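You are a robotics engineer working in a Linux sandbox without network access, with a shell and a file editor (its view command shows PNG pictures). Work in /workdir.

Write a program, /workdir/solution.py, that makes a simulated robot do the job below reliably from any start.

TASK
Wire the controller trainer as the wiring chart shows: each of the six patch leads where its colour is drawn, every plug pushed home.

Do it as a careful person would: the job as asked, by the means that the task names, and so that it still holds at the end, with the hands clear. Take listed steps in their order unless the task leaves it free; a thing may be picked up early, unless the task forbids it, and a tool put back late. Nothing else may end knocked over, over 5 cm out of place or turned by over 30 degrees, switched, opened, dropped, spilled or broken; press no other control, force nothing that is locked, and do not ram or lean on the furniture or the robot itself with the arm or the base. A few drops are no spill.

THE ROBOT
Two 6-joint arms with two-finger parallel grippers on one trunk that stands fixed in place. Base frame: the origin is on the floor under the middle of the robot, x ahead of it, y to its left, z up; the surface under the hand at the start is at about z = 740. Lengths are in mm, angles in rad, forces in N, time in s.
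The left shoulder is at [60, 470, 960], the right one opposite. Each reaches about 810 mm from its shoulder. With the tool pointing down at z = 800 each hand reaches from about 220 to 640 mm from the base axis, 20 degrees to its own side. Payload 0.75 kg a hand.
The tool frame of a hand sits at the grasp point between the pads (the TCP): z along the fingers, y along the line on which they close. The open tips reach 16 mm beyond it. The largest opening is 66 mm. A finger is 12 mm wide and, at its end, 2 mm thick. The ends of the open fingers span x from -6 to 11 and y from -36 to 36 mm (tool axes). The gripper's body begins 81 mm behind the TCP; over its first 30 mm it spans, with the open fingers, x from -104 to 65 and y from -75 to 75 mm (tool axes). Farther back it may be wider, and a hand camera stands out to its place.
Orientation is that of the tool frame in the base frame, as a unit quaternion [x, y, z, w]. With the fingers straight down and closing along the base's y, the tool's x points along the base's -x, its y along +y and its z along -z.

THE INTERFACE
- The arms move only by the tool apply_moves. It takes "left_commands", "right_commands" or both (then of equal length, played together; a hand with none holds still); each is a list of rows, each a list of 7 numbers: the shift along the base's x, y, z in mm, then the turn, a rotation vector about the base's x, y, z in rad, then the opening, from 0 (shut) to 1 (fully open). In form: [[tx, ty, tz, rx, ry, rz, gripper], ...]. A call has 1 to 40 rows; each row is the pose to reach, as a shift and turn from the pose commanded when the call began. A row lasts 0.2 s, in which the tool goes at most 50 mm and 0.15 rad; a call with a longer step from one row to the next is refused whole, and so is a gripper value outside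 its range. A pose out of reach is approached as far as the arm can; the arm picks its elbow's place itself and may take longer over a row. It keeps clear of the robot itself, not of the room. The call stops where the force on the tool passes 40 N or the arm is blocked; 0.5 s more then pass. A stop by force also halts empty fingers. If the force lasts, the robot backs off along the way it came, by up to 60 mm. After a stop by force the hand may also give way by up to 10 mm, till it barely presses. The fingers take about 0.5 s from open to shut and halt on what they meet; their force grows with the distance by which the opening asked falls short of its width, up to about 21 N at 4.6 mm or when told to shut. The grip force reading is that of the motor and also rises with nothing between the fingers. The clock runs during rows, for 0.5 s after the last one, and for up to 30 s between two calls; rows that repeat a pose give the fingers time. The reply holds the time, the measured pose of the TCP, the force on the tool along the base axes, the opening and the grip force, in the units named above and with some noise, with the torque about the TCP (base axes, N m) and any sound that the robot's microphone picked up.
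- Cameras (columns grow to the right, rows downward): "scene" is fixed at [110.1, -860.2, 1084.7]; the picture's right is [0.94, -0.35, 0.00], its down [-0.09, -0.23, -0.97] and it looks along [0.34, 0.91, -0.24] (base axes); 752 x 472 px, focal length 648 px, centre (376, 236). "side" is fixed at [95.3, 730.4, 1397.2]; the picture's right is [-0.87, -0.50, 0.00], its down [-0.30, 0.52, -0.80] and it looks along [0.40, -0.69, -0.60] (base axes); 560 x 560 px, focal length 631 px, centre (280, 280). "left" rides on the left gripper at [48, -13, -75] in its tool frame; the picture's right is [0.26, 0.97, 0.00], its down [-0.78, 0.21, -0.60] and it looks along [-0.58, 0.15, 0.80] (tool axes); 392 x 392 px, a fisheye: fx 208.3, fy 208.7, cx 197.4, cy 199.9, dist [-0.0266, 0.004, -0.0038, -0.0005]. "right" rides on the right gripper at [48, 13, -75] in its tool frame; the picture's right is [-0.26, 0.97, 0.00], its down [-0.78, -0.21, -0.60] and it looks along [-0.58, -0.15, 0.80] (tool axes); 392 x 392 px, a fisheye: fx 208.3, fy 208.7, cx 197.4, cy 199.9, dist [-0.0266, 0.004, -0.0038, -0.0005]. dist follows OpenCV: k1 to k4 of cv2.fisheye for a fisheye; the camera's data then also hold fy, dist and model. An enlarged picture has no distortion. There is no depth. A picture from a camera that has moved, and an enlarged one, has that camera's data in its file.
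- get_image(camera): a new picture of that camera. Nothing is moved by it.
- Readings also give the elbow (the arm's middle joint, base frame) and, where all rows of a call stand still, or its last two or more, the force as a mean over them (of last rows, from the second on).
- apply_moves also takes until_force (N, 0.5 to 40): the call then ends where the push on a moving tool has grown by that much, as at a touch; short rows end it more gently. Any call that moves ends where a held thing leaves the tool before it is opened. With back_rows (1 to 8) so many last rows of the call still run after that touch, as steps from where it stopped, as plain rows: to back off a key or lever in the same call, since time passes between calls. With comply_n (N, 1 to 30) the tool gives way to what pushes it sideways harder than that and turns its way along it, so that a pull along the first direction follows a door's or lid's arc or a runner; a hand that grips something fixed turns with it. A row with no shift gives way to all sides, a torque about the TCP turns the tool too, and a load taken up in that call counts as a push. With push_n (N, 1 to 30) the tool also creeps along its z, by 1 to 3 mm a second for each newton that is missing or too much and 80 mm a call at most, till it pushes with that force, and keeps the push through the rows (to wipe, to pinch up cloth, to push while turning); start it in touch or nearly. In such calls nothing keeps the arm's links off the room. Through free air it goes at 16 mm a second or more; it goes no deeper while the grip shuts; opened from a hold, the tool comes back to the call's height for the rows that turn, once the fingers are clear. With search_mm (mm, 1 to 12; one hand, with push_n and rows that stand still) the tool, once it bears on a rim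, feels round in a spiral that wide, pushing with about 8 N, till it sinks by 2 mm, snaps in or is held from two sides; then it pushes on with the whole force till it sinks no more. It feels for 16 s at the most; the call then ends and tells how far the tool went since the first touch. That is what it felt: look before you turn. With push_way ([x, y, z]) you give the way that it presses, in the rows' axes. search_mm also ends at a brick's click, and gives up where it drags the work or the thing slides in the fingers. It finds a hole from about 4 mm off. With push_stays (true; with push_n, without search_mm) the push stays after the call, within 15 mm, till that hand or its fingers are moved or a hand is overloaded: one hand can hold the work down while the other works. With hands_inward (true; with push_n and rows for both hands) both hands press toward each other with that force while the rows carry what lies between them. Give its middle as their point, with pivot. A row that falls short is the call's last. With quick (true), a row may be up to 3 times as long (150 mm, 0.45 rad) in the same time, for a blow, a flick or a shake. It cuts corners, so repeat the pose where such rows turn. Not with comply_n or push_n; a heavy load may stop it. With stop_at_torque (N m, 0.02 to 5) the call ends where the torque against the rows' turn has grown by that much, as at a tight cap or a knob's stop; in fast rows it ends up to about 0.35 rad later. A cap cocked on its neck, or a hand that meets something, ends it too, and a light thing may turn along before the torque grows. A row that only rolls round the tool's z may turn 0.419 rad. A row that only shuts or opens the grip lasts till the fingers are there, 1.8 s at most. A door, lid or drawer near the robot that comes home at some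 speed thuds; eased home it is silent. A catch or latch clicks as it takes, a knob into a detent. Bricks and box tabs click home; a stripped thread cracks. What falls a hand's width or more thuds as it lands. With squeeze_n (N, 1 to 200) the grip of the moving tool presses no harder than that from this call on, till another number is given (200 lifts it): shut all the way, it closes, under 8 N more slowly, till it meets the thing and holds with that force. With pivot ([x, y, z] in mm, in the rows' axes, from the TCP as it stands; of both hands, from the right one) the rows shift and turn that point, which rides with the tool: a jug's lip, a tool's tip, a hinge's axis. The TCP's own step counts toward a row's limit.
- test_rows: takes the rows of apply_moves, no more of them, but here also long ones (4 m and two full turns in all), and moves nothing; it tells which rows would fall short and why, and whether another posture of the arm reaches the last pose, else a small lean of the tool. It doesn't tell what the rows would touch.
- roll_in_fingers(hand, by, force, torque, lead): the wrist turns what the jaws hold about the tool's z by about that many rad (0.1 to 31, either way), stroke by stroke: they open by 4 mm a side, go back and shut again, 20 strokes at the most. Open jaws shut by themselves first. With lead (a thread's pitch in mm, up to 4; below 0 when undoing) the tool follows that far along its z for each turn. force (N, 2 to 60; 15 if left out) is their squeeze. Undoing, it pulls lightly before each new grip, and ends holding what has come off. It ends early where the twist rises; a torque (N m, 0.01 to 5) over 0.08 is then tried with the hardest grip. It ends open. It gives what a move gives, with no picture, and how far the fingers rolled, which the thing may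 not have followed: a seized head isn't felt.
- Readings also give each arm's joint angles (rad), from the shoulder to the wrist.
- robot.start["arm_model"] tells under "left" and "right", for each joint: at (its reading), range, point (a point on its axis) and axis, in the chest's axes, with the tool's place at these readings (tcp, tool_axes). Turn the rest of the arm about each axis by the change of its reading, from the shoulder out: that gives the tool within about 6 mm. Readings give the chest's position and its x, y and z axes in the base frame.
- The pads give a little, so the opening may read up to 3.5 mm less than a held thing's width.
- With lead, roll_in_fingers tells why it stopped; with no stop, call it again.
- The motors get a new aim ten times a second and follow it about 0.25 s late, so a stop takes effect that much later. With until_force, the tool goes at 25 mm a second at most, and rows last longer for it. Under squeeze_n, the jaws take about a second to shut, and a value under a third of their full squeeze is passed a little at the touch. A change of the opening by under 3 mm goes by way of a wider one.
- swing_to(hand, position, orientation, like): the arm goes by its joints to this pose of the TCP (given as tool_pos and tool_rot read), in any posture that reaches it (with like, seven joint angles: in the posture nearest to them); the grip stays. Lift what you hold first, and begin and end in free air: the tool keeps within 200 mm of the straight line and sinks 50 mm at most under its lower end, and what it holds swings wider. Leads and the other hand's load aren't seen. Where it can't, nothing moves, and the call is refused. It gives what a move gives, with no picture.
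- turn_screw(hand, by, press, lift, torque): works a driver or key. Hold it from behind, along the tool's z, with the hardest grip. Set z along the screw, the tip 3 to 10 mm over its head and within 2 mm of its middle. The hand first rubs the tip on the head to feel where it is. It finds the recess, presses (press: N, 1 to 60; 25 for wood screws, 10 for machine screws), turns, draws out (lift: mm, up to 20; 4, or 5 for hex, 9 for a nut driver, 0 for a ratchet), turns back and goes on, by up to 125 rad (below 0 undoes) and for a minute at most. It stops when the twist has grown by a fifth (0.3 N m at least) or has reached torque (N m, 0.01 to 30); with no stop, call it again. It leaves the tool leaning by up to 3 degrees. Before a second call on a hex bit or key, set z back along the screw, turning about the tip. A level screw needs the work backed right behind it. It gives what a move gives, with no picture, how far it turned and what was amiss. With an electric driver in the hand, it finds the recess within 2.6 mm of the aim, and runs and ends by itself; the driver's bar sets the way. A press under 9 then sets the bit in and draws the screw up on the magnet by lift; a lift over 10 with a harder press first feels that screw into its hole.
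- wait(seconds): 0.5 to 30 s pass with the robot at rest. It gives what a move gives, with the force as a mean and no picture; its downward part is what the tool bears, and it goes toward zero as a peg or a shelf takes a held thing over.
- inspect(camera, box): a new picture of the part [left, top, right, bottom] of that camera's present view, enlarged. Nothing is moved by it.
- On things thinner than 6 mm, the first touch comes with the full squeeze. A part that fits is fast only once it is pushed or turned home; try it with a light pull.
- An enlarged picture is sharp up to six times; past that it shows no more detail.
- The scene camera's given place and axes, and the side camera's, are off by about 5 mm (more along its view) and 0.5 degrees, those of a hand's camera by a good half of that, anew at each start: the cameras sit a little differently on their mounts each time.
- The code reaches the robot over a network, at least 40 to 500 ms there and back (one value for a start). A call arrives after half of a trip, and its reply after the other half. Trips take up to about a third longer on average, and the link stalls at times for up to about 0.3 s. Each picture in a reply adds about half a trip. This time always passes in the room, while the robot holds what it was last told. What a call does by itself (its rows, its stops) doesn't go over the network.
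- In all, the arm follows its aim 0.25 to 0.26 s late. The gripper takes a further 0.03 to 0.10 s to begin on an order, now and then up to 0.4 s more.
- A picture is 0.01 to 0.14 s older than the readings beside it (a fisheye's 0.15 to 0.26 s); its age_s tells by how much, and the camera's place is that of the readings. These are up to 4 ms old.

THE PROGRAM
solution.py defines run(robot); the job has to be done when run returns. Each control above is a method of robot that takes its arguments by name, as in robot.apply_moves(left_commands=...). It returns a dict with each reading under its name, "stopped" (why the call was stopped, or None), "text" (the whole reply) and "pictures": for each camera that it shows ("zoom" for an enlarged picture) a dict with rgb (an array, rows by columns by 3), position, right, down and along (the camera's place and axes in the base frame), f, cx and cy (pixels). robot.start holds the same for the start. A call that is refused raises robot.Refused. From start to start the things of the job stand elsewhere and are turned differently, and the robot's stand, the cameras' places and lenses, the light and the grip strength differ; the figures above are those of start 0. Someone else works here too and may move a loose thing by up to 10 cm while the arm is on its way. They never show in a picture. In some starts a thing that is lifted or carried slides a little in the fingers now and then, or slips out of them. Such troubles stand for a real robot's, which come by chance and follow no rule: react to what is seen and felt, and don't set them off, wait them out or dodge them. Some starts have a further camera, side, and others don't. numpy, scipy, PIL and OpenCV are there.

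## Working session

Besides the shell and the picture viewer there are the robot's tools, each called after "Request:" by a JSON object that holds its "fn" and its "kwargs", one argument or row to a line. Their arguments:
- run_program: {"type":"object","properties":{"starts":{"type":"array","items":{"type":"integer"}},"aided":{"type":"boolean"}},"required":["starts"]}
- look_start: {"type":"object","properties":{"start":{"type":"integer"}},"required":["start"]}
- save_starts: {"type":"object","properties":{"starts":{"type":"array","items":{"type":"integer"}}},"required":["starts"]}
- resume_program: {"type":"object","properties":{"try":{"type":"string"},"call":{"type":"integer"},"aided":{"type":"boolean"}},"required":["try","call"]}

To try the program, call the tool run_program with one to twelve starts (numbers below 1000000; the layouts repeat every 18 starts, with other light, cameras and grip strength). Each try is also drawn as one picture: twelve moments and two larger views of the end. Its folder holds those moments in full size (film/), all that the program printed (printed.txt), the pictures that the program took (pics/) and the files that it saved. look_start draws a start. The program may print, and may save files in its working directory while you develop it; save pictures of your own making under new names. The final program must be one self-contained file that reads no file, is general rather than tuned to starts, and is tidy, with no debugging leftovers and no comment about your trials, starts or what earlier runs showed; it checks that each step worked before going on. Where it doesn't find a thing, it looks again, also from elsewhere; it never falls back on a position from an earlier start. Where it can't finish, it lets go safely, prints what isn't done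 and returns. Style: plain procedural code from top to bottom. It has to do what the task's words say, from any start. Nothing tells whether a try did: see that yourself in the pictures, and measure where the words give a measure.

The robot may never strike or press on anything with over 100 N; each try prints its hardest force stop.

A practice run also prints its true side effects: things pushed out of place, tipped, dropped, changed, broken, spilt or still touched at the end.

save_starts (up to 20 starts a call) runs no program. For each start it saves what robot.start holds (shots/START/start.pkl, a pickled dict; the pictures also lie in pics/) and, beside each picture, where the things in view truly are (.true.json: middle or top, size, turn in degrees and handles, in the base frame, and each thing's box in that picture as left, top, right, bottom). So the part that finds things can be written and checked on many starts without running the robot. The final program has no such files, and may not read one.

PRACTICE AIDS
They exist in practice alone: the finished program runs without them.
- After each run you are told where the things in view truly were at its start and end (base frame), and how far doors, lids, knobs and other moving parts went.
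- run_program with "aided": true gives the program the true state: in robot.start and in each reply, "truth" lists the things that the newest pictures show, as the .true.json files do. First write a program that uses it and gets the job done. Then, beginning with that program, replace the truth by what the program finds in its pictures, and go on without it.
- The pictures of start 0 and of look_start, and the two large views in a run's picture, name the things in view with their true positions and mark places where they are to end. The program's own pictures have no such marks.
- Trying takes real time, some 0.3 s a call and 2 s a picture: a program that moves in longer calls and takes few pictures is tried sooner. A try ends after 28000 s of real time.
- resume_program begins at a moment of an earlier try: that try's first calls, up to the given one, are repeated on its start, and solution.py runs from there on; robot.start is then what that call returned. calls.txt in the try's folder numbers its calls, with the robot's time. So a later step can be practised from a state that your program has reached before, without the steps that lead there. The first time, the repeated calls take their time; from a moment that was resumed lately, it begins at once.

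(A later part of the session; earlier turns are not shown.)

```bash
cd /workdir/dev; cat p6.py
```

```text
from p5 import *
#CUT


# ---------------------------------------------------------------- handling plugs

def holding(hand):
    return 9.5 < width(hand) < 12.6


def in_room(hand, held):
    """A held plug's pose in the room, from its pose in the tool frame."""
    place, axes = pose(hand)
    return place + axes @ held[0], axes @ held[1]


def in_hand(hand, plug):
    """A plug's pose in the tool frame, centred between the pads."""
    place, axes = pose(hand)
    return (plug[0] - place) @ axes * [1, 0, 1], unit(plug[1] @ axes * [1, 0, 1])


def lower(hand, place, axes):
    """Comes straight down to a pose, so that the fingertips just bear on what may be under them. Stops at an obstacle."""
    for _ in range(3):
        short = glide(hand, place + 7 * UP, axes, step=6)
        state['note'].append(round(short, 1))#DBG
        if short > 8:
            return
        if length((pose(hand)[0] - place) * FLAT) < 1.7:
            break
    for _ in range(3):
        short = glide(hand, place - 2 * UP, axes, step=4)
        state['note'].append(round(short, 1))#DBG
        if short > 8 or pose(hand)[0][2] - place[2] < 1.5 or state["reading"][hand + "_ft_force"][2] > 4:
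            return


def withdraw(hand):
    """Opens the fingers a little and draws them away from a plug."""
    if not state["gap"][hand]:
        set_gap(hand, np.clip(round(width(hand)) + 12, RELEASE_GAP, 35))
    place, axes = pose(hand)
    way = way_out(hand, place, axes, state["gap"][hand])
    glide(hand, place + 40 * (UP if way is None else way) + 12 * UP, step=10)


def pick(hand, plug, grasp):
    """Picks up a loose plug; gives its pose in the tool frame, or None."""
    state["failed"].append((hand, grasp, body(plug)))
    make_room(hand, body(plug))
    place, axes = grasp_pose(plug, grasp)
    way = way_out(hand, place, axes, grasp_gap(grasp))
    set_gap(hand, grasp_gap(grasp))
    if not travel(hand, inverse(hand, place + 65 * way, axes), table_z() + 160):
        return None
    for back in (45, 26):
        short = glide(hand, place + back * way, axes, step=8)
        plug = confirm_plug(hand, state["colour"], plug, True) or plug
        grasp = best_grasp(hand, plug, *grasp[:2], 0.2)[1]
        if short > 15 or not grasp:
            log('regrasp None', short)
            withdraw(hand)
            return None
        place, axes = grasp_pose(plug, grasp)
        way = way_out(hand, place, axes, grasp_gap(grasp))
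    if grasp_gap(grasp) != state["gap"][hand]:
        set_gap(hand, grasp_gap(grasp))
    lower(hand, place, axes)
    error = pose(hand)[0] - place
    log('down', error @ about_z(heading(plug[1])), np.degrees(turn_of(axes.T @ pose(hand)[1])), state["reading"][hand + "_ft_force"], 'grasp', np.degrees(grasp[:4]).round(), grasp.shift, 'pinch', pinches(plug, place, axes))
    if length(error) < 7:
        set_gap(hand, 0)
        place, axes = pose(hand)
        above = place[2] - floor_height(plug, axes, grasp_gap(grasp))
        tip, pin = swung(plug, grasp.skew, grasp.shift)
        held = in_hand(hand, (tip + UP * (above if above < 2 and not grasp.roll else 0), pin))
        log('grip', width(hand), held[0], np.degrees(np.arctan2(held[1][0], held[1][2])).round())
        if holding(hand):
            glide(hand, place + 55 * UP)
        if holding(hand):
            state["failed"].pop()
            return held
    log('lost', width(hand))
    state["stirred"] = True
    withdraw(hand)
    return None


def see_held(hand, held, known):
    """Measures how a plug sits in the fingers; None if it can't be made out. A known pose is kept unless it clearly changed."""
    place, axes = pose(hand)
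    tip, pin = in_room(hand, held)
    for radius, slides, pitches in ((24, (0, 4, -4), (0,)), (38, (0, 6, -6, 12, -12), (0, 0.2, -0.2, 0.4, -0.4))):
        view = look(hand, around(tip - 12 * pin, radius))
        starts = [(tip + aside * axes[:, 1], pin) for aside in (2.5, -2.5)]
        starts += [(tip - GRIP_AT * pin + (GRIP_AT + slide) * way, way) for slide in slides for pitch in pitches
                   for way in [turn(pitch * axes[:, 1]) @ pin]]
        share, *kept = fit_plug(view, tip, pin, last=30, reaches=(0.7, 0.7), firm=(2, 2))
        options = [(share + 0.25 * known, *kept)] + [fit_plug(view, *start, last=30, firm=(0.4, 0.3)) for start in starts]
        share, *plug = max(options, key=lambda option: option[0])
        log('held', round(options[0][0] - .25 * known, 2), round(max(o[0] for o in options[1:]), 2), (plug[0] - place) @ axes, np.degrees(np.arctan2(plug[1] @ axes[:, 0], plug[1] @ axes[:, 2])).round(1), np.degrees(plug[1] @ axes[:, 1]).round(1), radius, view=view, plug=plug)
        if share > 0.6:
            return (plug[0] - place) @ axes, plug[1] @ axes
    return None


def lay_down(hand, held, plug, grasp, via):
    """Lays a held plug down at a pose; gives the pose in which it was left."""
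    make_room(hand, body(plug))
    place, axes = grasp_pose(plug, Grasp(*grasp[:2]))
    if travel(hand, inverse(hand, place + 40 * UP, axes), table_z() + 110, via) and holding(hand):
        glide(hand, place + 3 * UP, axes, step=8)
    laid = in_room(hand, held)
    log('laid', width(hand), body(laid))
    withdraw(hand)
    state["tried"].append(plug)
    return laid[0] * FLAT + UP * rest_level(body(laid)), unit(laid[1] * FLAT)


def sighted_place(socket):
    """Where a socket is, as the hand's camera saw the panel last."""
    middle, axes = state["sighted"]
    return middle + axes @ SOCKETS[socket]


def see_socket(hand, socket, reach):
    """Looks at the panel round a socket; tells whether it could be made out."""
    view = look(hand, around(sighted_place(socket), reach))
    middle, axes, shares = fit_rings(view, *state["sighted"], reaches=(5, 3, 2) if reach > 60 else (3, 2, 1.5), stiff=0.05)
    log('socket', shares[socket].round(2), shares.sum().round(1), middle + axes @ SOCKETS[socket] - socket_place(socket), np.degrees(turn_of(axes @ state['panel'][1].T)), view=view, panel=(middle, axes))
    if shares[socket] < 0.3 and shares.sum() < 1.5:
        return False
    state["sighted"] = middle, axes
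    return True


def approach(hand, held, socket, bearing):
    """Brings a held plug down toward its socket, looking at both; gives the plug's pose in the fingers, or None."""
    state["sighted"], seen = state["panel"], False
    for height, reach in ((45, 90), (22, 45)):
        if held and holding(hand):
            glide(hand, *upright_pose(held, sighted_place(socket) + height * UP, bearing), step=8)
            seen |= see_socket(hand, socket, reach)
            held = see_held(hand, held, True)
    state["stirred"] |= length((sighted_place(socket) - socket_place(socket)) * FLAT) > 4
    return held if seen else None


def hover(hand, held, socket, bearing):
    """Brings a held plug's tip to just over the middle of its socket; tells whether it got there."""
    error = np.zeros(3)
    for height, damping in ((8, 0), (5, 0.2), (4, 0.5), (4, 0.6), (4, 0.6)):
        glide(hand, *upright_pose(held, sighted_place(socket) + height * UP + damping * error * FLAT, bearing), step=8)
        if height > 6:
            see_socket(hand, socket, 45)
        error = in_room(hand, held)[0] - sighted_place(socket)
        log('aim', height, error @ about_z(bearing))
        if length(error * FLAT) < 0.8 and error[2] < 9:
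            break
    return holding(hand) and length(error * FLAT) < 3


def true_tip(hand, held, socket):
    """From a plug that stands on the panel: by how much its tip is off what the picture alone suggests, in the tool frame."""
    eye, tip = camera_pose(hand, read_joints(hand), state["offsets"][hand])[0], in_room(hand, held)[0]
    normal = state["sighted"][1][:, 2]
    beyond = (sighted_place(socket) - tip) @ normal / (unit(tip - eye) @ normal)
    log('contact', round(beyond, 1), tip + beyond * unit(tip - eye) - sighted_place(socket))
    return np.clip(beyond, -7, 7) * unit(tip - eye) @ pose(hand)[1]


def seat(hand, held, socket, bearing):
    """Sets a plug on its socket and presses it till it snaps home. After a miss it sees where the tip stands, and aims anew."""
    drift = state["drift"][hand]
    for force, aside in ((7, 0), (8, 0), (10, 0), (10, 1.8), (10, -1.8)):
        aimed = held[0] + drift + aside * np.cross(held[1], [0, 1, 0]), held[1]
        if not hover(hand, aimed, socket, bearing):
            break
        glide(hand, pose(hand)[0] - UP * (in_room(hand, aimed)[0] - sighted_place(socket) + 4), step=4)
        state['note'].append(((in_room(hand, aimed)[0] - sighted_place(socket)) @ about_z(bearing)).round(1).tolist())#DBG
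        press(hand, [force])
        entered = (sighted_place(socket) - in_room(hand, aimed)[0])[2] > 5.5
        if entered and "snap" not in state["heard"]:
            press(hand, [13, 17, 21, 25])
        log('peck', 'SNAP' if 'snap' in state['heard'] else 'jam' if entered else 'miss', (in_room(hand, aimed)[0] - sighted_place(socket)) @ about_z(bearing), width(hand), 'drift', drift)
        if "snap" in state["heard"]:
            state["drift"][hand] = (state["drift"][hand] + drift) / 2
            return True
        if not entered and see_socket(hand, socket, 45):
            held = see_held(hand, held, True)
            if not held:
                break
            drift = true_tip(hand, held, socket)
        glide(hand, pose(hand)[0] + UP * (19 if entered else 9), step=6)
    return False


def plug_in(hand, held, socket):
    """Carries a held plug to its socket and pushes it home, from a second side if need be; tells whether it is in."""
    bearings = []
    while holding(hand) and len(bearings) < 2:
        held = see_held(hand, held, False)
        if not held or not 24 < (held[0] - PAD) @ held[1] < 44:
            break
        cost, bearing = best_bearing(hand, socket, held, 0.3, bearings)
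        log('bearing', hand, socket, round(cost, 1), np.degrees(bearing).round())
        make_room(hand, socket_place(socket))
        above = inverse(hand, *upright_pose(held, socket_place(socket) + 70 * UP, bearing))
        if cost == np.inf or not travel(hand, above, table_z() + 160):
            break
        seen = approach(hand, held, socket, bearing)
        if seen and seat(hand, seen, socket, bearing):
            return True
        state["stirred"] = True
        bearings.append(bearing)
        glide(hand, pose(hand)[0] + 55 * UP, step=8)
    return False


def unplug(hand, socket):
    """Pulls a seated plug out again; gives its pose in the tool frame, or None."""
    held, state["sighted"] = ready_hold(READY_ANGLE), state["panel"]
    cost, bearing = best_bearing(hand, socket, held, 0.3)
    place, axes = upright_pose(held, socket_place(socket) - PIN * UP, bearing)
    way = unit(UP / 3 - axes[:, 2])
    make_room(hand, place)
    set_gap(hand, GRASP_GAP)
    if cost == np.inf or not travel(hand, inverse(hand, place + 80 * way, axes), table_z() + 160):
        return None
    for back in (55, 28, 0, 0):
        place = upright_pose(held, sighted_place(socket) - PIN * UP, bearing)[0]
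        short = glide(hand, place + back * way, axes, step=6)
        if back:
            see_socket(hand, socket, 35 + back)
    if short < 5:
        set_gap(hand, 0)
    log('unplug', socket, round(short, 1), width(hand))
    if holding(hand):
        state["loosened"].add(socket)
        press(hand, np.linspace(-12, -26, 10))
        log('unplugged', state['heard'], width(hand))
        if holding(hand) and pose(hand)[0][2] - place[2] > PIN:
            del state["seated"][socket]
            glide(hand, place + 70 * UP, step=8)
    state["stirred"] = True
    if holding(hand) and socket not in state["seated"]:
        return held
    withdraw(hand)
    return None


# ---------------------------------------------------------------- the job

def carry(plug, partner, hand, grasp, place, held=None, via=()):
    """Takes a plug, which may be held already, to another place on the table."""
    log('move', hand, grasp and np.degrees(grasp[:4]).round(), place and body(place), place and np.degrees(heading(place[1])).round(), np.round(via).tolist())
    if not hand:
        state["failed"].append((None, None, body(plug)))
    held = hand and (held or pick(hand, plug, grasp))
    if held:
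        laid = lay_down(hand, held, place, grasp, via)
        state["loose"][state["colour"]] = [laid] + ([dragged(partner, [*via, tail(laid)])] if partner else [])


def tow(plug, picks, sockets, held=None):
    """Draws a lead far out to one side, so that its other plug follows into the open, and lays it beside the trainer."""
    side, middle = SIDE[picks[0][1]], state["panel"][0]
    via = ([] if held else lane_route(body(plug), side, 300)) + [[max(middle[0] - 60, 400), middle[1] + side * 520, table_z() + 220]]
    partner = middle * FLAT + [-125, side * 185, table_z() + 6], np.array([0, -side, 0])
    places = [option for option in places_to_plug_from(socket_costs(sockets[1]), socket_place(sockets[0]), partner)
              if side * on_panel(body(option[1]))[1] > TRAINER_HALF[1]]
    hand, grasp, place = plan_move(plug, picks, places)
    log('tow', hand)
    if held and not hand:
        _, hand, grasp = picks[0]
        place = min(places, key=lambda option: option[0])[1]
    carry(plug, partner, hand, grasp, place, held, via)


def fetch(plugs, sockets):
    """Brings a loose lead a step nearer to lying in the open on the side of its first socket."""
    taker = "left" if SOCKETS[sockets[0], 1] > 0 else "right"
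    options = [(cost + 5 * (hand != taker) - SIDE[taker] * body(plug)[1] / 300, hand, index)
               for index, plug in enumerate(plugs) for cost, hand, _ in picks_of(plug)]
    if not options:
        state["tried"].append(plugs[0])
        return
    _, hand, index = min(options)
    plug, partner = plugs[index], plugs[1 - index] if len(plugs) > 1 else None
    picks = [option for option in picks_of(plug) if option[1] == hand]
    if hand == taker:
        tow(plug, picks, sockets)
    else:
        hand, grasp, place = plan_move(plug, picks, places_to_hand_over(taker))
        via = lane_route(body(plug), SIDE[taker], SIDE[taker] * on_panel(body(place))[1]) if place else ()
        carry(plug, partner, hand, grasp, place, via=via)


def start_over(sockets):
    """Pulls out the one plug of a lead that is in, to draw its other plug from where it can't be found or picked up."""
    socket = next(socket for socket in sockets if socket in state["seated"])
    hand = "left" if SOCKETS[socket, 1] > 0 else "right"
    held = unplug(hand, socket)
    state.update(tried=[], failed=[])
    if held:
        tow((socket_place(socket), np.array([1.0, 0, 0])), [(0, hand, Grasp(READY_ANGLE, np.pi))], sockets, held)


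def stuck(plug):
    """Whether a loose plug lies where it can't be picked up."""
    failures = sum(length(spot - body(plug)) < 25 for _, _, spot in state["failed"])
    return failures > 2 or min([np.inf] + [option[0] for option in picks_of(plug)]) > 14


def advance(colour, sockets):
    """Takes one step with a lead: plugs one end in, or lays it where it is easier to take."""
    empty = [socket for socket in sockets if socket not in state["seated"]]
    plugs = find_plugs(colour, len(empty))
    state["picks"] = {}
    trouble = len(plugs) < len(empty) or any(map(stuck, plugs))
    if trouble: log('trouble', len(plugs), [stuck(p) for p in plugs])#DBG
    if len(empty) == 1 and (trouble or len(state["tried"]) > 5 or state["loosened"] & set(sockets) - set(empty)):
        return start_over(sockets)
    if not plugs:
        state["stirred"] = True
        return
    astray = any(on_panel(body(plug))[1] * np.sign(SOCKETS[sockets[0], 1]) < -20 for plug in plugs)
    if len(empty) == 2 and (trouble or astray) and len(state["tried"]) < 6:
        return fetch(plugs, sockets)
    socket, costs = empty[0], socket_costs(empty[0])
    anchor = socket_place(min(sockets, key=lambda socket: socket in empty))
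    options = []
    for plug, partner in zip(plugs, plugs[::-1] if len(plugs) > 1 else [None]):
        strain = length((tail(partner) - anchor) * FLAT) - SLACK if partner else 0
        cramp = max(0, 40 - free_space(body(partner)[None])[0]) / 12 if partner else 0
        cost, hand, grasp = plan_direct(plug, costs)
        rank = min(cost, 20) + cramp + (10 + strain / 50 if strain > 0 else strain / 100)
        options.append((rank, cost, strain, hand, grasp, plug, partner))
    _, cost, strain, hand, grasp, plug, partner = min(options, key=lambda option: option[0])
    log('plan', colour, socket, {h: round(float(costs[h, READY_ANGLE]), 1) for h in SIDE}, round(cost, 1), round(strain), hand, grasp and np.degrees(grasp[:4]).round())
    if strain > 0 and len(state["tried"]) < 5:
        move = plan_move(partner, picks_of(partner), places_to_plug_from(socket_costs(empty[1]), anchor, plug))
        if move[0]:
            return carry(partner, plug, *move)
    if cost > min(costs.values()) + 3 + len(state["tried"]):
        move = plan_move(plug, picks_of(plug), places_to_plug_from(costs, anchor, partner))
        if move[0] or not hand:
            return carry(plug, partner, *move)
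    held = hand and pick(hand, plug, grasp)
    if not held:
        return
    if plug_in(hand, held, socket):
        state["seated"][socket] = colour
        state["loosened"].discard(socket)
        state["loose"][colour] = [partner] if partner else []
        state["tried"] = []
    elif holding(hand):
        place = plan_move(plug, [(0, hand, grasp)], places_to_plug_from(costs, anchor, partner))[2]
        return carry(plug, partner, hand, grasp, place or plug, held)
    withdraw(hand)


def wire(colour, sockets):
    """Works at one lead till both its plugs are in."""
    state.update(colour=colour, tried=[], failed=[])
    for k in range(14):
        if state["stirred"]:
            check_trainer(np.array([0, 20 * np.sign(SOCKETS[sockets[0], 1]), 0]))
        if all(socket in state["seated"] for socket in sockets) or state["reading"]["time_s"] > TIME_LIMIT:
            break
        advance(colour, sockets)
        state['robot'].shot(f'{colour}{k}'); state['robot'].wait(seconds=0.5); state['robot'].snap(f'{colour} {k} {len(state["seated"])}')#DBG
    state["stirred"] = True


def wire_trainer():
    """Does the whole job; tells what is left undone."""
    if not (find_trainer() or find_trainer()):
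        return ["the trainer was not found"]
    log('trainer', state['panel'][0])
    wiring = read_chart(min(SIDE, key=lambda hand: length(pose(hand)[0] - state["panel"][0])))
    if not wiring:
        return ["the wiring chart could not be read"]
    state['note'].clear()
    survey()
    state['wiring'] = wiring; state['robot'].wait(seconds=0.5); state['robot'].snap('surveyed')#DBG
    for _ in range(3):
        for colour in sorted(wiring, key=lambda colour: (abs(SOCKETS[wiring[colour][0], 1]), wiring[colour][0])):
            if any(socket not in state["seated"] for socket in wiring[colour]):
                wire(colour, wiring[colour])
        seen = [check_trainer(np.array([0, 70 * side, 0])) for side in (1, -1)]
        if len(state["seated"]) == len(SOCKETS) or state["reading"]["time_s"] > TIME_LIMIT:
            break
    return ([f"no {colour} plug is in socket {socket + 1}" for colour in wiring for socket in wiring[colour]
             if socket not in state["seated"]]
            + ["the finished wiring could not be checked by eye"] * (not any(seen)))


def let_go(hand):
    """Puts down what a hand may still hold, and parks it."""
    if not state["gap"][hand]:
        place = pose(hand)[0]
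        glide(hand, place * FLAT + UP * (rest_level(place) + 25), until_force=15)
        withdraw(hand)
    park(hand)


def run(robot):
    begin(robot)
    state['logger'] = robot.logger#DBG
    try:
        undone = wire_trainer()
    except robot.Refused as refusal:
        undone = [f"{len(SOCKETS) - len(state['seated'])} plugs, as the robot refused a move: {refusal}"]
    for hand in SIDE:
        let_go(hand)
    print("Not done: " + "; ".join(undone) if undone else "All six leads are plugged in as the chart shows.")
```

```bash
cd /workdir/dev; cat p5.py
```

```text
from p4 import *
#CUT


# ---------------------------------------------------------------- finding loose plugs

def body(plug):
    """The middle of a plug, which is given by its tip and the direction of its pin."""
    return plug[0] - 30 * plug[1]


def tail(plug):
    return plug[0] - 57 * plug[1]


def over_trainer(points, margin):
    middle, axes = state["panel"]
    return (np.abs((points - middle) @ axes - TRAINER_MIDDLE) < TRAINER_HALF + margin)[..., :2].all(-1)


def rest_level(points):
    """The height of a plug's axis when it lies at a place, on the table or on the trainer."""
    return table_z() + 6.05 + TRAINER_HEIGHT * over_trainer(points, -3)


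def likely_plugs(view, colour, middle, radius):
    """Candidates for loose plugs of a colour about a point, on the table and on the trainer."""
    found = []
    for level in {rest_level(point) for point in [*around(middle, radius), *around(middle, radius / 2), middle]}:
        found += [(score, (tip, pin)) for score, tip, pin in spot_plugs(view, colour, middle * FLAT + level * UP, radius)
                  if score > 0.4 and rest_level(tip - 30 * pin) == level]
    return sorted(found, key=lambda candidate: -candidate[0])


def at_rest(plug, eye):
    """Slides a plug along the line of sight till it bears on what is under it, unless it clearly hangs in the air."""
    tip, pin = plug
    points, sight = tip - PLUG[:, :1] * pin, body(plug) - eye
    gap = (points[:, 2] - PLUG[:, 1] * length(pin * FLAT) - rest_level(points) + 6.05).min()
    return (tip - sight * gap / sight[2] if gap < 0.04 * length(sight) else tip), pin


def confirm_plug(hand, colour, plug, known=False):
    """Takes a close picture of a loose plug and fits its outline; gives its exact pose, or None if it is not one."""
    view = look(hand, around(body(plug), 45))
    eye = view["place"]
    firm = 0.002 * length(body(plug) - eye), 0.1
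    options = [fit_plug(view, *plug, firm=firm) if known else (0, *plug)]
    spotted = [other for _, other in likely_plugs(view, colour, body(plug), 60)
               if length(np.cross(body(other) - body(plug), unit(body(plug) - eye))) < 22]
    guesses = (1, 0, 0), (1, 0.25, 0), (1, 0.5, 0), (1, 0, 9), (1, 0, -9), (1, 0.8, 0), (1, 1.1, 0), (-1, 0, 0), (-1, 0.7, 0)
    for other, (way, lean, slide) in itertools.product(spotted[:2], guesses):
        if max(option[0] for option in options) < 0.9:
            pin = turn(unit(np.cross(way * other[1], body(other) - eye)) * lean) @ (way * other[1])
            share, tip, pin = fit_plug(view, *at_rest((body(other) + (30 + slide) * pin, pin), eye), firm=firm)
            options.append((share - 0.1 * abs(pin[2]), tip, pin))
    share, *plug = max(options, key=lambda option: option[0])
    rested = at_rest(plug, eye)
    if share > 0.65:
        note_cables(view, body(rested), 40)
    log('confirm', colour, round(share, 2), body(rested), np.degrees(heading(plug[1])).round(), 'pitch', np.degrees(-np.arcsin(plug[1][2])).round(), 'slid', (rested[0]-plug[0])[2].round(1), view=view, plug=plug)
    return rested if share > 0.65 else None


def view_spot(spot, radius):
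    """Looks down on a place with the nearer hand that can; gives the picture, or None."""
    for hand in sorted(SIDE, key=lambda hand: length(spot - shoulder(hand)) + 0.3 * length(spot - pose(hand)[0])):
        options = view_poses(hand, spot, 300)
        if options:
            make_room(hand, spot)
            if travel(hand, options[0], table_z() + 180):
                view = look(hand, around(spot, radius))
                note_cables(view, spot, radius)
                return view
    return None


def make_room(hand, spot):
    """Parks the other hand unless it is well away from this one's work."""
    other = pose(OTHER[hand])[0]
    if SIDE[hand] * (min(spot, pose(hand)[0], key=lambda point: SIDE[hand] * point[1])[1] - other[1]) < 450:
        park(OTHER[hand])


def search_spots():
    """Places that together cover the table round the trainer."""
    middle = state["panel"][0] * FLAT + UP * (table_z() + 6)
    return [middle + [x, y, 0] for x, y in ((-60, 230), (70, 260), (70, 410), (-70, 410), (-150, 0), (-60, -230),
                                            (70, -260), (70, -410), (-70, -410), (60, 0), (-170, 180), (-170, -180))]


def find_plugs(colour, count):
    """So many loose plugs of a colour: sought where they were last seen, then everywhere."""
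    found = []
    hints = [body(plug) for plug in state["loose"].get(colour, [])]
    spots = ([np.mean(hints, axis=0)] if len(hints) > 1 and length(hints[0] - hints[1]) < 130 else []) + hints
    spots += sorted(search_spots(), key=lambda spot: min([length(spot - hint) for hint in hints], default=0))
    for spot in spots:
        if any(length(spot - body(plug)) < 15 for plug in found):
            continue
        view = view_spot(spot, 170)
        for _, plug in likely_plugs(view, colour, spot, 190)[:4] if view else []:
            if all(length(body(plug) - body(other)) > 11 for other in found):
                plug = confirm_plug(view["hand"], colour, plug)
                if plug and all(length(body(plug) - body(other)) > 9 for other in found):
                    found.append(plug)
            if len(found) == count:
                state["loose"][colour] = found
                return found
    state["loose"][colour] = found
    return found


def survey():
    """Looks the table over and notes where each lead's plugs seem to lie."""
    seen = {colour: [] for colour in COLOURS}
    for spot in search_spots()[:9]:
        view = view_spot(spot, 190)
        for colour in COLOURS if view else []:
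            seen[colour] += likely_plugs(view, colour, spot, 180)
    for colour, candidates in seen.items():
        plugs = []
        for _, plug in sorted(candidates, key=lambda candidate: -candidate[0]):
            if all(length(body(plug) - body(other)) > 18 for other in plugs):
                plugs.append(plug)
        state["loose"][colour] = plugs[:2]


def check_trainer(offset):
    """Looks at the trainer again, in case it has shifted, and strikes off plugs whose sockets show empty."""
    for reach, swing in ((30, 0.12), (130, 0.44), (130, 0.44)):
        view = view_spot(state["panel"][0] + offset, 130 + reach)
        offset = -offset
        if not view:
            continue
        middle, axes, shares, alike = locate_panel(view, *state["panel"], reach + 10, swing)
        log('tracked', middle - state['panel'][0], np.degrees(turn_of(axes @ state['panel'][1].T)), shares.sum().round(1), round(alike, 2), view=view, panel=(middle, axes))
        if alike > 0.38 and shares.sum() > (2 if length(middle - state["panel"][0]) < 15 else 3) and axes[2, 2] > 0.995:
            sight = middle - view["place"]
            state["panel"] = middle + sight * (state["panel"][0] - middle)[2] / sight[2], about_z(heading(axes[:, 0]))
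            state["stirred"] = False
            image, mask = flatten(view, middle + 8 * UP, axes, (90, 130), 1)
            for socket, share in socket_shares(tints(image), mask, state["seated"]).items():
                if shares[socket] > 0.88 and share < 0.2:
                    log('doubt', socket, share)
                    del state["seated"][socket]
            return True
    return False


def socket_shares(image, mask, colours):
    """How much the middles of some sockets show the colours given for them, in a flattened picture of the panel."""
    image = image - np.median(image[mask > 0], axis=0) + [*COLOURS["white"][:2], 0]
    return {socket: share_of(colour, image[int(x) + 88:int(x) + 93, int(y) + 128:int(y) + 133] + [0, 0, 0.3 * (colour == "white")]).mean()
            for socket, colour in colours.items() for x, y, _ in [SOCKETS[socket]]}


# ---------------------------------------------------------------- planning grasps

class Grasp(NamedTuple):
    angle: float  # from the fingers to the pin
    flip: float  # the turn about the fingers
    roll: float = 0  # about the plug
    skew: float = 0  # by which the closing fingers swing the plug
    shift: float = 0  # by which they push it sideways


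def grasp_gap(grasp):
    """Rolled fingers open less, so that the lower one does not keep the other from the plug."""
    return GRASP_GAP - 20 * abs(grasp.roll)


def swung(plug, skew, shift=0):
    """A lying plug after it has swung about the place where it is gripped, and slid sideways."""
    pin = about_z(skew) @ plug[1]
    return plug[0] + GRIP_AT * (pin - plug[1]) + shift * about_z(heading(pin))[:, 1], pin


def grasp_pose(plug, grasp):
    """The tool pose that holds a loose plug; the fingertips go down to what it lies on, unless it stands well up."""
    tip, pin = swung(plug, grasp.skew, grasp.shift)
    axes = (about_z(heading(pin)) @ about_y(-np.arcsin(pin[2])) @ turn([grasp.roll, 0, 0])
            @ about_y(np.pi / 2 + grasp.angle) @ about_z(grasp.flip))
    place = tip - GRIP_AT * pin - axes @ PAD
    return place * FLAT + UP * max(floor_height(plug, axes, grasp_gap(grasp)), place[2] - 5), axes


def floor_height(plug, axes, gap):
    """The tool's height when the open fingertips touch what a plug lies on."""
    return rest_level(plug[0] - GRIP_AT * plug[1]) - 6.05 - (hand_points("left", gap)[:4] @ axes[2]).min()


def way_out(hand, place, axes, gap):
    """The direction in which the open hand comes to a grasp and leaves it, or None: along the fingers if there is room."""
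    points, q = place + hand_points(hand, gap)[TIPS:] @ axes.T, inverse(hand, place, axes)
    needed = min(free_space(points).min(), 12) - 1
    for way in (-axes[:, 2], unit(UP - axes[:, 2]), UP):
        if (way[2] > 0.5 and all(joint_room(inverse(hand, place + back * way, axes, q)) > 0.02 for back in (30, 65))
                and free_space(np.vstack([points + back * way for back in (12, 25, 45, 65)])).min() > needed):
            return way
    return None


def pinches(plug, place, axes):
    """How many of the fingers would sweep a cable in, as they close on a plug that lies on the table."""
    frame = about_z(heading(plug[1]))
    along, across = ((state["cables"][:, :2] - (plug[0] - GRIP_AT * plug[1])[:2]) @ frame[:2, :2]).T
    own = state["cables"][:, 2] == list(COLOURS).index(state["colour"])
    beside = across[(np.abs(along) < 10) & (np.abs(across) < 16) & (np.abs(across) > np.where(own, 12, 6))]
    tips = hand_points("left", 12)[:4] @ axes.T
    return sum((side * beside > 0).sum() > 4 and place[2] + tips[side * tips @ frame[:, 1] > 0, 2].min(initial=99) < table_z() + 5
               for side in (1, -1))


def grasp_cost(hand, plug, grasp, margin=1.0):
    """How awkward a grasp is; infinite where the arm can't do it."""
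    (place, axes), gap = grasp_pose(plug, grasp), grasp_gap(grasp)
    q = inverse(hand, place, axes)
    if joint_room(q) < 0.06 * margin:
        return np.inf
    free = clearance(hand, q, gap, TIPS)
    if free > 0 and not over_trainer(plug[0] - GRIP_AT * plug[1], -3):
        free = min(free, free_space(place + hand_points(hand, gap)[:TIPS] @ axes.T).min() + 3)
    if free < 5 * margin or way_out(hand, place, axes, gap) is None:
        return np.inf
    end_on = abs(unit(place + axes @ mount(hand, 0)[0] - body(plug)) @ plug[1]) > 0.75
    return (bending(grasp) + 4 * max(0, 0.25 - joint_room(q)) + max(0, 20 - free) / 10 + end_on
            + among_arches(hand, q, gap) / 15 + 4 * pinches(plug, place, axes))


def bending(grasp):
    """The cost of a grasp's being other than square."""
    return 3 * abs(grasp.roll) + 12 * grasp.roll ** 2 + 3 * abs(grasp.skew) + abs(grasp.shift) / 4


def best_grasp(hand, plug, angle, flip, margin=1.0):
    """The best grasp at this angle and turn of the fingers, with its cost. One that has failed here costs more."""
    best = np.inf, None
    near_wall = over_trainer(body(plug), 30)
    grasps = [Grasp(angle, flip, *rest) for rest in itertools.product(
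        (0, -0.15, 0.15, -0.3, 0.3), (0, -0.17, 0.17, -0.33, 0.33), (0, -3.5, 3.5, -7, 7) if near_wall else (0,))]
    if joint_room(inverse(hand, *grasp_pose(plug, grasps[0]))) > -0.5:
        for grasp in sorted(grasps, key=bending):
            if bending(grasp) < best[0]:
                best = min(best, (grasp_cost(hand, plug, grasp, margin), grasp), key=lambda option: option[0])
    failures = sum(other == hand and failed.flip == flip and abs(failed.angle - angle) < 0.4 and length(spot - body(plug)) < 20
                   for other, failed, spot in state["failed"])
    return best[0] + 2.5 * failures, best[1]


def socket_place(socket):
    middle, axes = state["panel"]
    return middle + axes @ SOCKETS[socket]


def upright_pose(held, point, bearing):
    """The tool pose that puts a held plug's tip at a point, pin down, with the fingers pointing along a bearing."""
    axes = turn_onto(held[1], -UP)
    axes = about_z(bearing - heading(axes[:, 2])) @ axes
    return point - axes @ held[0], axes


def best_bearing(hand, socket, held, margin=1.0, shunned=()):
    """The best direction from which a hand plugs into a socket, with its cost."""
    point, options = socket_place(socket), [(np.inf, 0)]
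    taken = np.reshape([socket_place(other) for other in state["seated"]], (-1, 3))
    for bearing in np.arange(-2.4, 2.41, 0.08):
        low, high = (inverse(hand, *upright_pose(held, point + height * UP, bearing)) for height in (-PIN, 70))
        room = min(joint_room(low), joint_room(high))
        if room > 0.05 * margin:
            eye = camera_pose(hand, low, np.r_[np.zeros(6), state["offsets"][hand][6:]])[0]
            free = clearance(hand, low, RELEASE_GAP, TIPS)
            hidden = free_space(np.linspace(eye, point + 20 * UP, 12)[1:-2]).min() < 6
            if free > 4 * margin:
                cables = np.maximum(0, 1 - length((taken - eye) * FLAT) / 120).sum()
                cost = 4 * max(0, 0.35 - room) + max(0, 18 - free) / 5 + hidden + 0.2 * abs(low[3]) + 1.5 * cables
                options.append((cost + sum(max(0, 1 - 3 * abs(bearing - other)) for other in shunned), bearing))
    return min(options)


def ready_hold(angle):
    """A plug's pose in the tool frame when it is gripped square, at an angle to the fingers."""
    pin = about_y(angle)[:, 2]
    return PAD + GRIP_AT * pin, pin


def socket_costs(socket):
    """For each hand and each angle of the grasp, how awkward it is to plug into a socket."""
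    return {(hand, angle): best_bearing(hand, socket, ready_hold(angle))[0] + 4 * abs(angle - READY_ANGLE)
            for hand in SIDE for angle in READY_ANGLES}


def plan_direct(plug, costs):
    """The cost, the hand and the grasp to take a plug straight to the socket whose costs are given."""
    best = np.inf, None, None
    for (hand, angle), socket_cost in sorted(costs.items(), key=lambda item: item[1]):
        if socket_cost < best[0]:
            cost, grasp = best_grasp(hand, plug, angle, np.pi)
            best = min(best, (cost + socket_cost, hand, grasp), key=lambda option: option[0])
    return best


def plan_picks(plug):
    """All ways to pick a plug up: their costs, hands and grasps."""
    for margin in (1, 0.2):
        picks = [(*best_grasp(hand, plug, angle, flip, margin), hand) for hand in SIDE for flip in (0, np.pi)
                 for angle in np.radians([50, 65, 90, 115, 130])]
        if min(pick[0] for pick in picks) < 8:
            break
    return [(cost, hand, grasp) for cost, grasp, hand in picks if grasp]


def picks_of(plug):
    """The ways to pick a plug up, planned once in each step."""
    key = tuple(plug[0])
    if key not in state["picks"]:
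        state["picks"][key] = plan_picks(plug)
    return state["picks"][key]


def staging_places():
    """Plug poses on the table before and beside the trainer."""
    middle, axes = state["panel"]
    spots = [(x, y) for x in (-130, -150, -170) for y in range(-240, 241, 40)]
    spots += [(x, side * y) for x in (-90, -50, -10, 30, 70) for y in (185, 210, 235, 260) for side in (1, -1)]
    return [(middle + axes @ [x, y, 6.05 - TRAINER_HEIGHT] + 30 * pin, pin)
            for x, y in spots for pin in (about_z(angle)[:, 0] for angle in np.arange(-5, 6) * 0.35)]


def drag_cost(place, partner):
    """How badly a plug that is laid at a place drags its loose partner, draws the cable over the trainer or crowds it."""
    apart = length((tail(place) - tail(partner)) * FLAT)
    return (max(0, apart - 260) / 30 + 3 * over_trainer(np.linspace(tail(place), tail(partner), 12), 5).any()
            + max(0, 90 - length(body(place) - body(partner))) / 15)


def places_to_plug_from(costs, anchor, partner):
    """Staging places with the cost of plugging in from them. The tail is to stay near the lead's first socket, the anchor."""
    takers = {hand: min((cost, angle) for (other, angle), cost in costs.items() if other == hand and angle > READY_ANGLE - 0.1)
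              for hand in SIDE}
    places = []
    for place in staging_places():
        outward = (tail(place) - anchor) * FLAT
        strain = length(outward) - SLACK
        if strain < 25 and not (partner and on_panel(anchor)[1] * on_panel(body(place))[1] < 0):
            sprung = swung(place, 0.25 * np.cross(place[1], unit(outward))[2])
            ready = min([9] + [cost + grasp_cost(hand, sprung, Grasp(angle, np.pi))
                               for hand, (cost, angle) in takers.items() if cost < np.inf])
            places.append((ready + (drag_cost(place, partner) if partner else 0) + max(0, strain + 25) / 15
                           + (1 - place[1] @ unit(outward)) / 3, place))
    return places


def places_to_hand_over(taker):
    """Staging places that both hands may reach, with the cost of one hand's taking a plug from them to its own side."""
    grasps = [Grasp(angle, flip) for angle in np.radians([50, 70, 90, 115]) for flip in (0, np.pi)]
    return [(min([20] + [grasp_cost(taker, place, grasp) for grasp in grasps]) + 1 - SIDE[taker] * place[1][1], place)
            for place in staging_places() if abs(body(place)[1]) < 230 and SIDE[taker] * place[1][1] > -0.1]


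def plan_move(plug, picks, places):
    """The hand, the grasp and the place to lay a plug down, clear of the trainer, the other leads and the table's edge."""
    cables = KDTree(state["cables"][state["cables"][:, 2] != list(COLOURS).index(state["colour"]), :2])
    options = []
    for cost, place in places:
        room = free_space(np.array([place[0], place[0] - 75 * place[1]])).min()
        inland = min(place[0][0], tail(place)[0]) - state["edge"]
        if room > 15 and inland > 0:
            crowd = max(0, 36 - cables.query([place[0][:2], body(place)[:2], tail(place)[:2]], 5)[0][:, -1].min()) / 9
            tried = sum(max(0, 2 - length(place[0] - other[0]) / 30) for other in state["tried"])
            options.append((cost + crowd + tried + max(0, 45 - inland) / 25 + max(0, 45 - room) / 20
                            + abs(wrap(heading(place[1]) - heading(plug[1]))) / 2, place))
    best = np.inf, None, None, None
    for cost, place in sorted(options, key=lambda option: option[0]):
        for pick_cost, hand, grasp in picks:
            if cost + pick_cost < best[0]:
                total = cost + pick_cost + grasp_cost(hand, place, Grasp(*grasp[:2]))
                best = min(best, (total, hand, grasp, place), key=lambda option: option[0])
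    return best[1:]


def on_panel(point):
    """A point in the panel's frame."""
    middle, axes = state["panel"]
    return (point - middle) @ axes


def lane_route(start, side, end):
    """Points by which a lead is drawn round the trainer's front toward one side, from a start to so far out."""
    middle, axes = state["panel"]
    corners = [y for y in (-190, 0, 190) if side * on_panel(start)[1] + 40 < y < end - 40]
    return [middle + axes @ [LANE, side * y, 105 - TRAINER_HEIGHT] for y in corners]


def dragged(partner, route):
    """Where a loose plug is likely to end up when the other end of its lead takes a route."""
    for point in route:
        pull = (point - tail(partner)) * FLAT
        if length(pull) > TRAIL:
            partner = point * FLAT - (TRAIL + 57) * unit(pull) + UP * (table_z() + 6.05), -unit(pull)
    return partner
```

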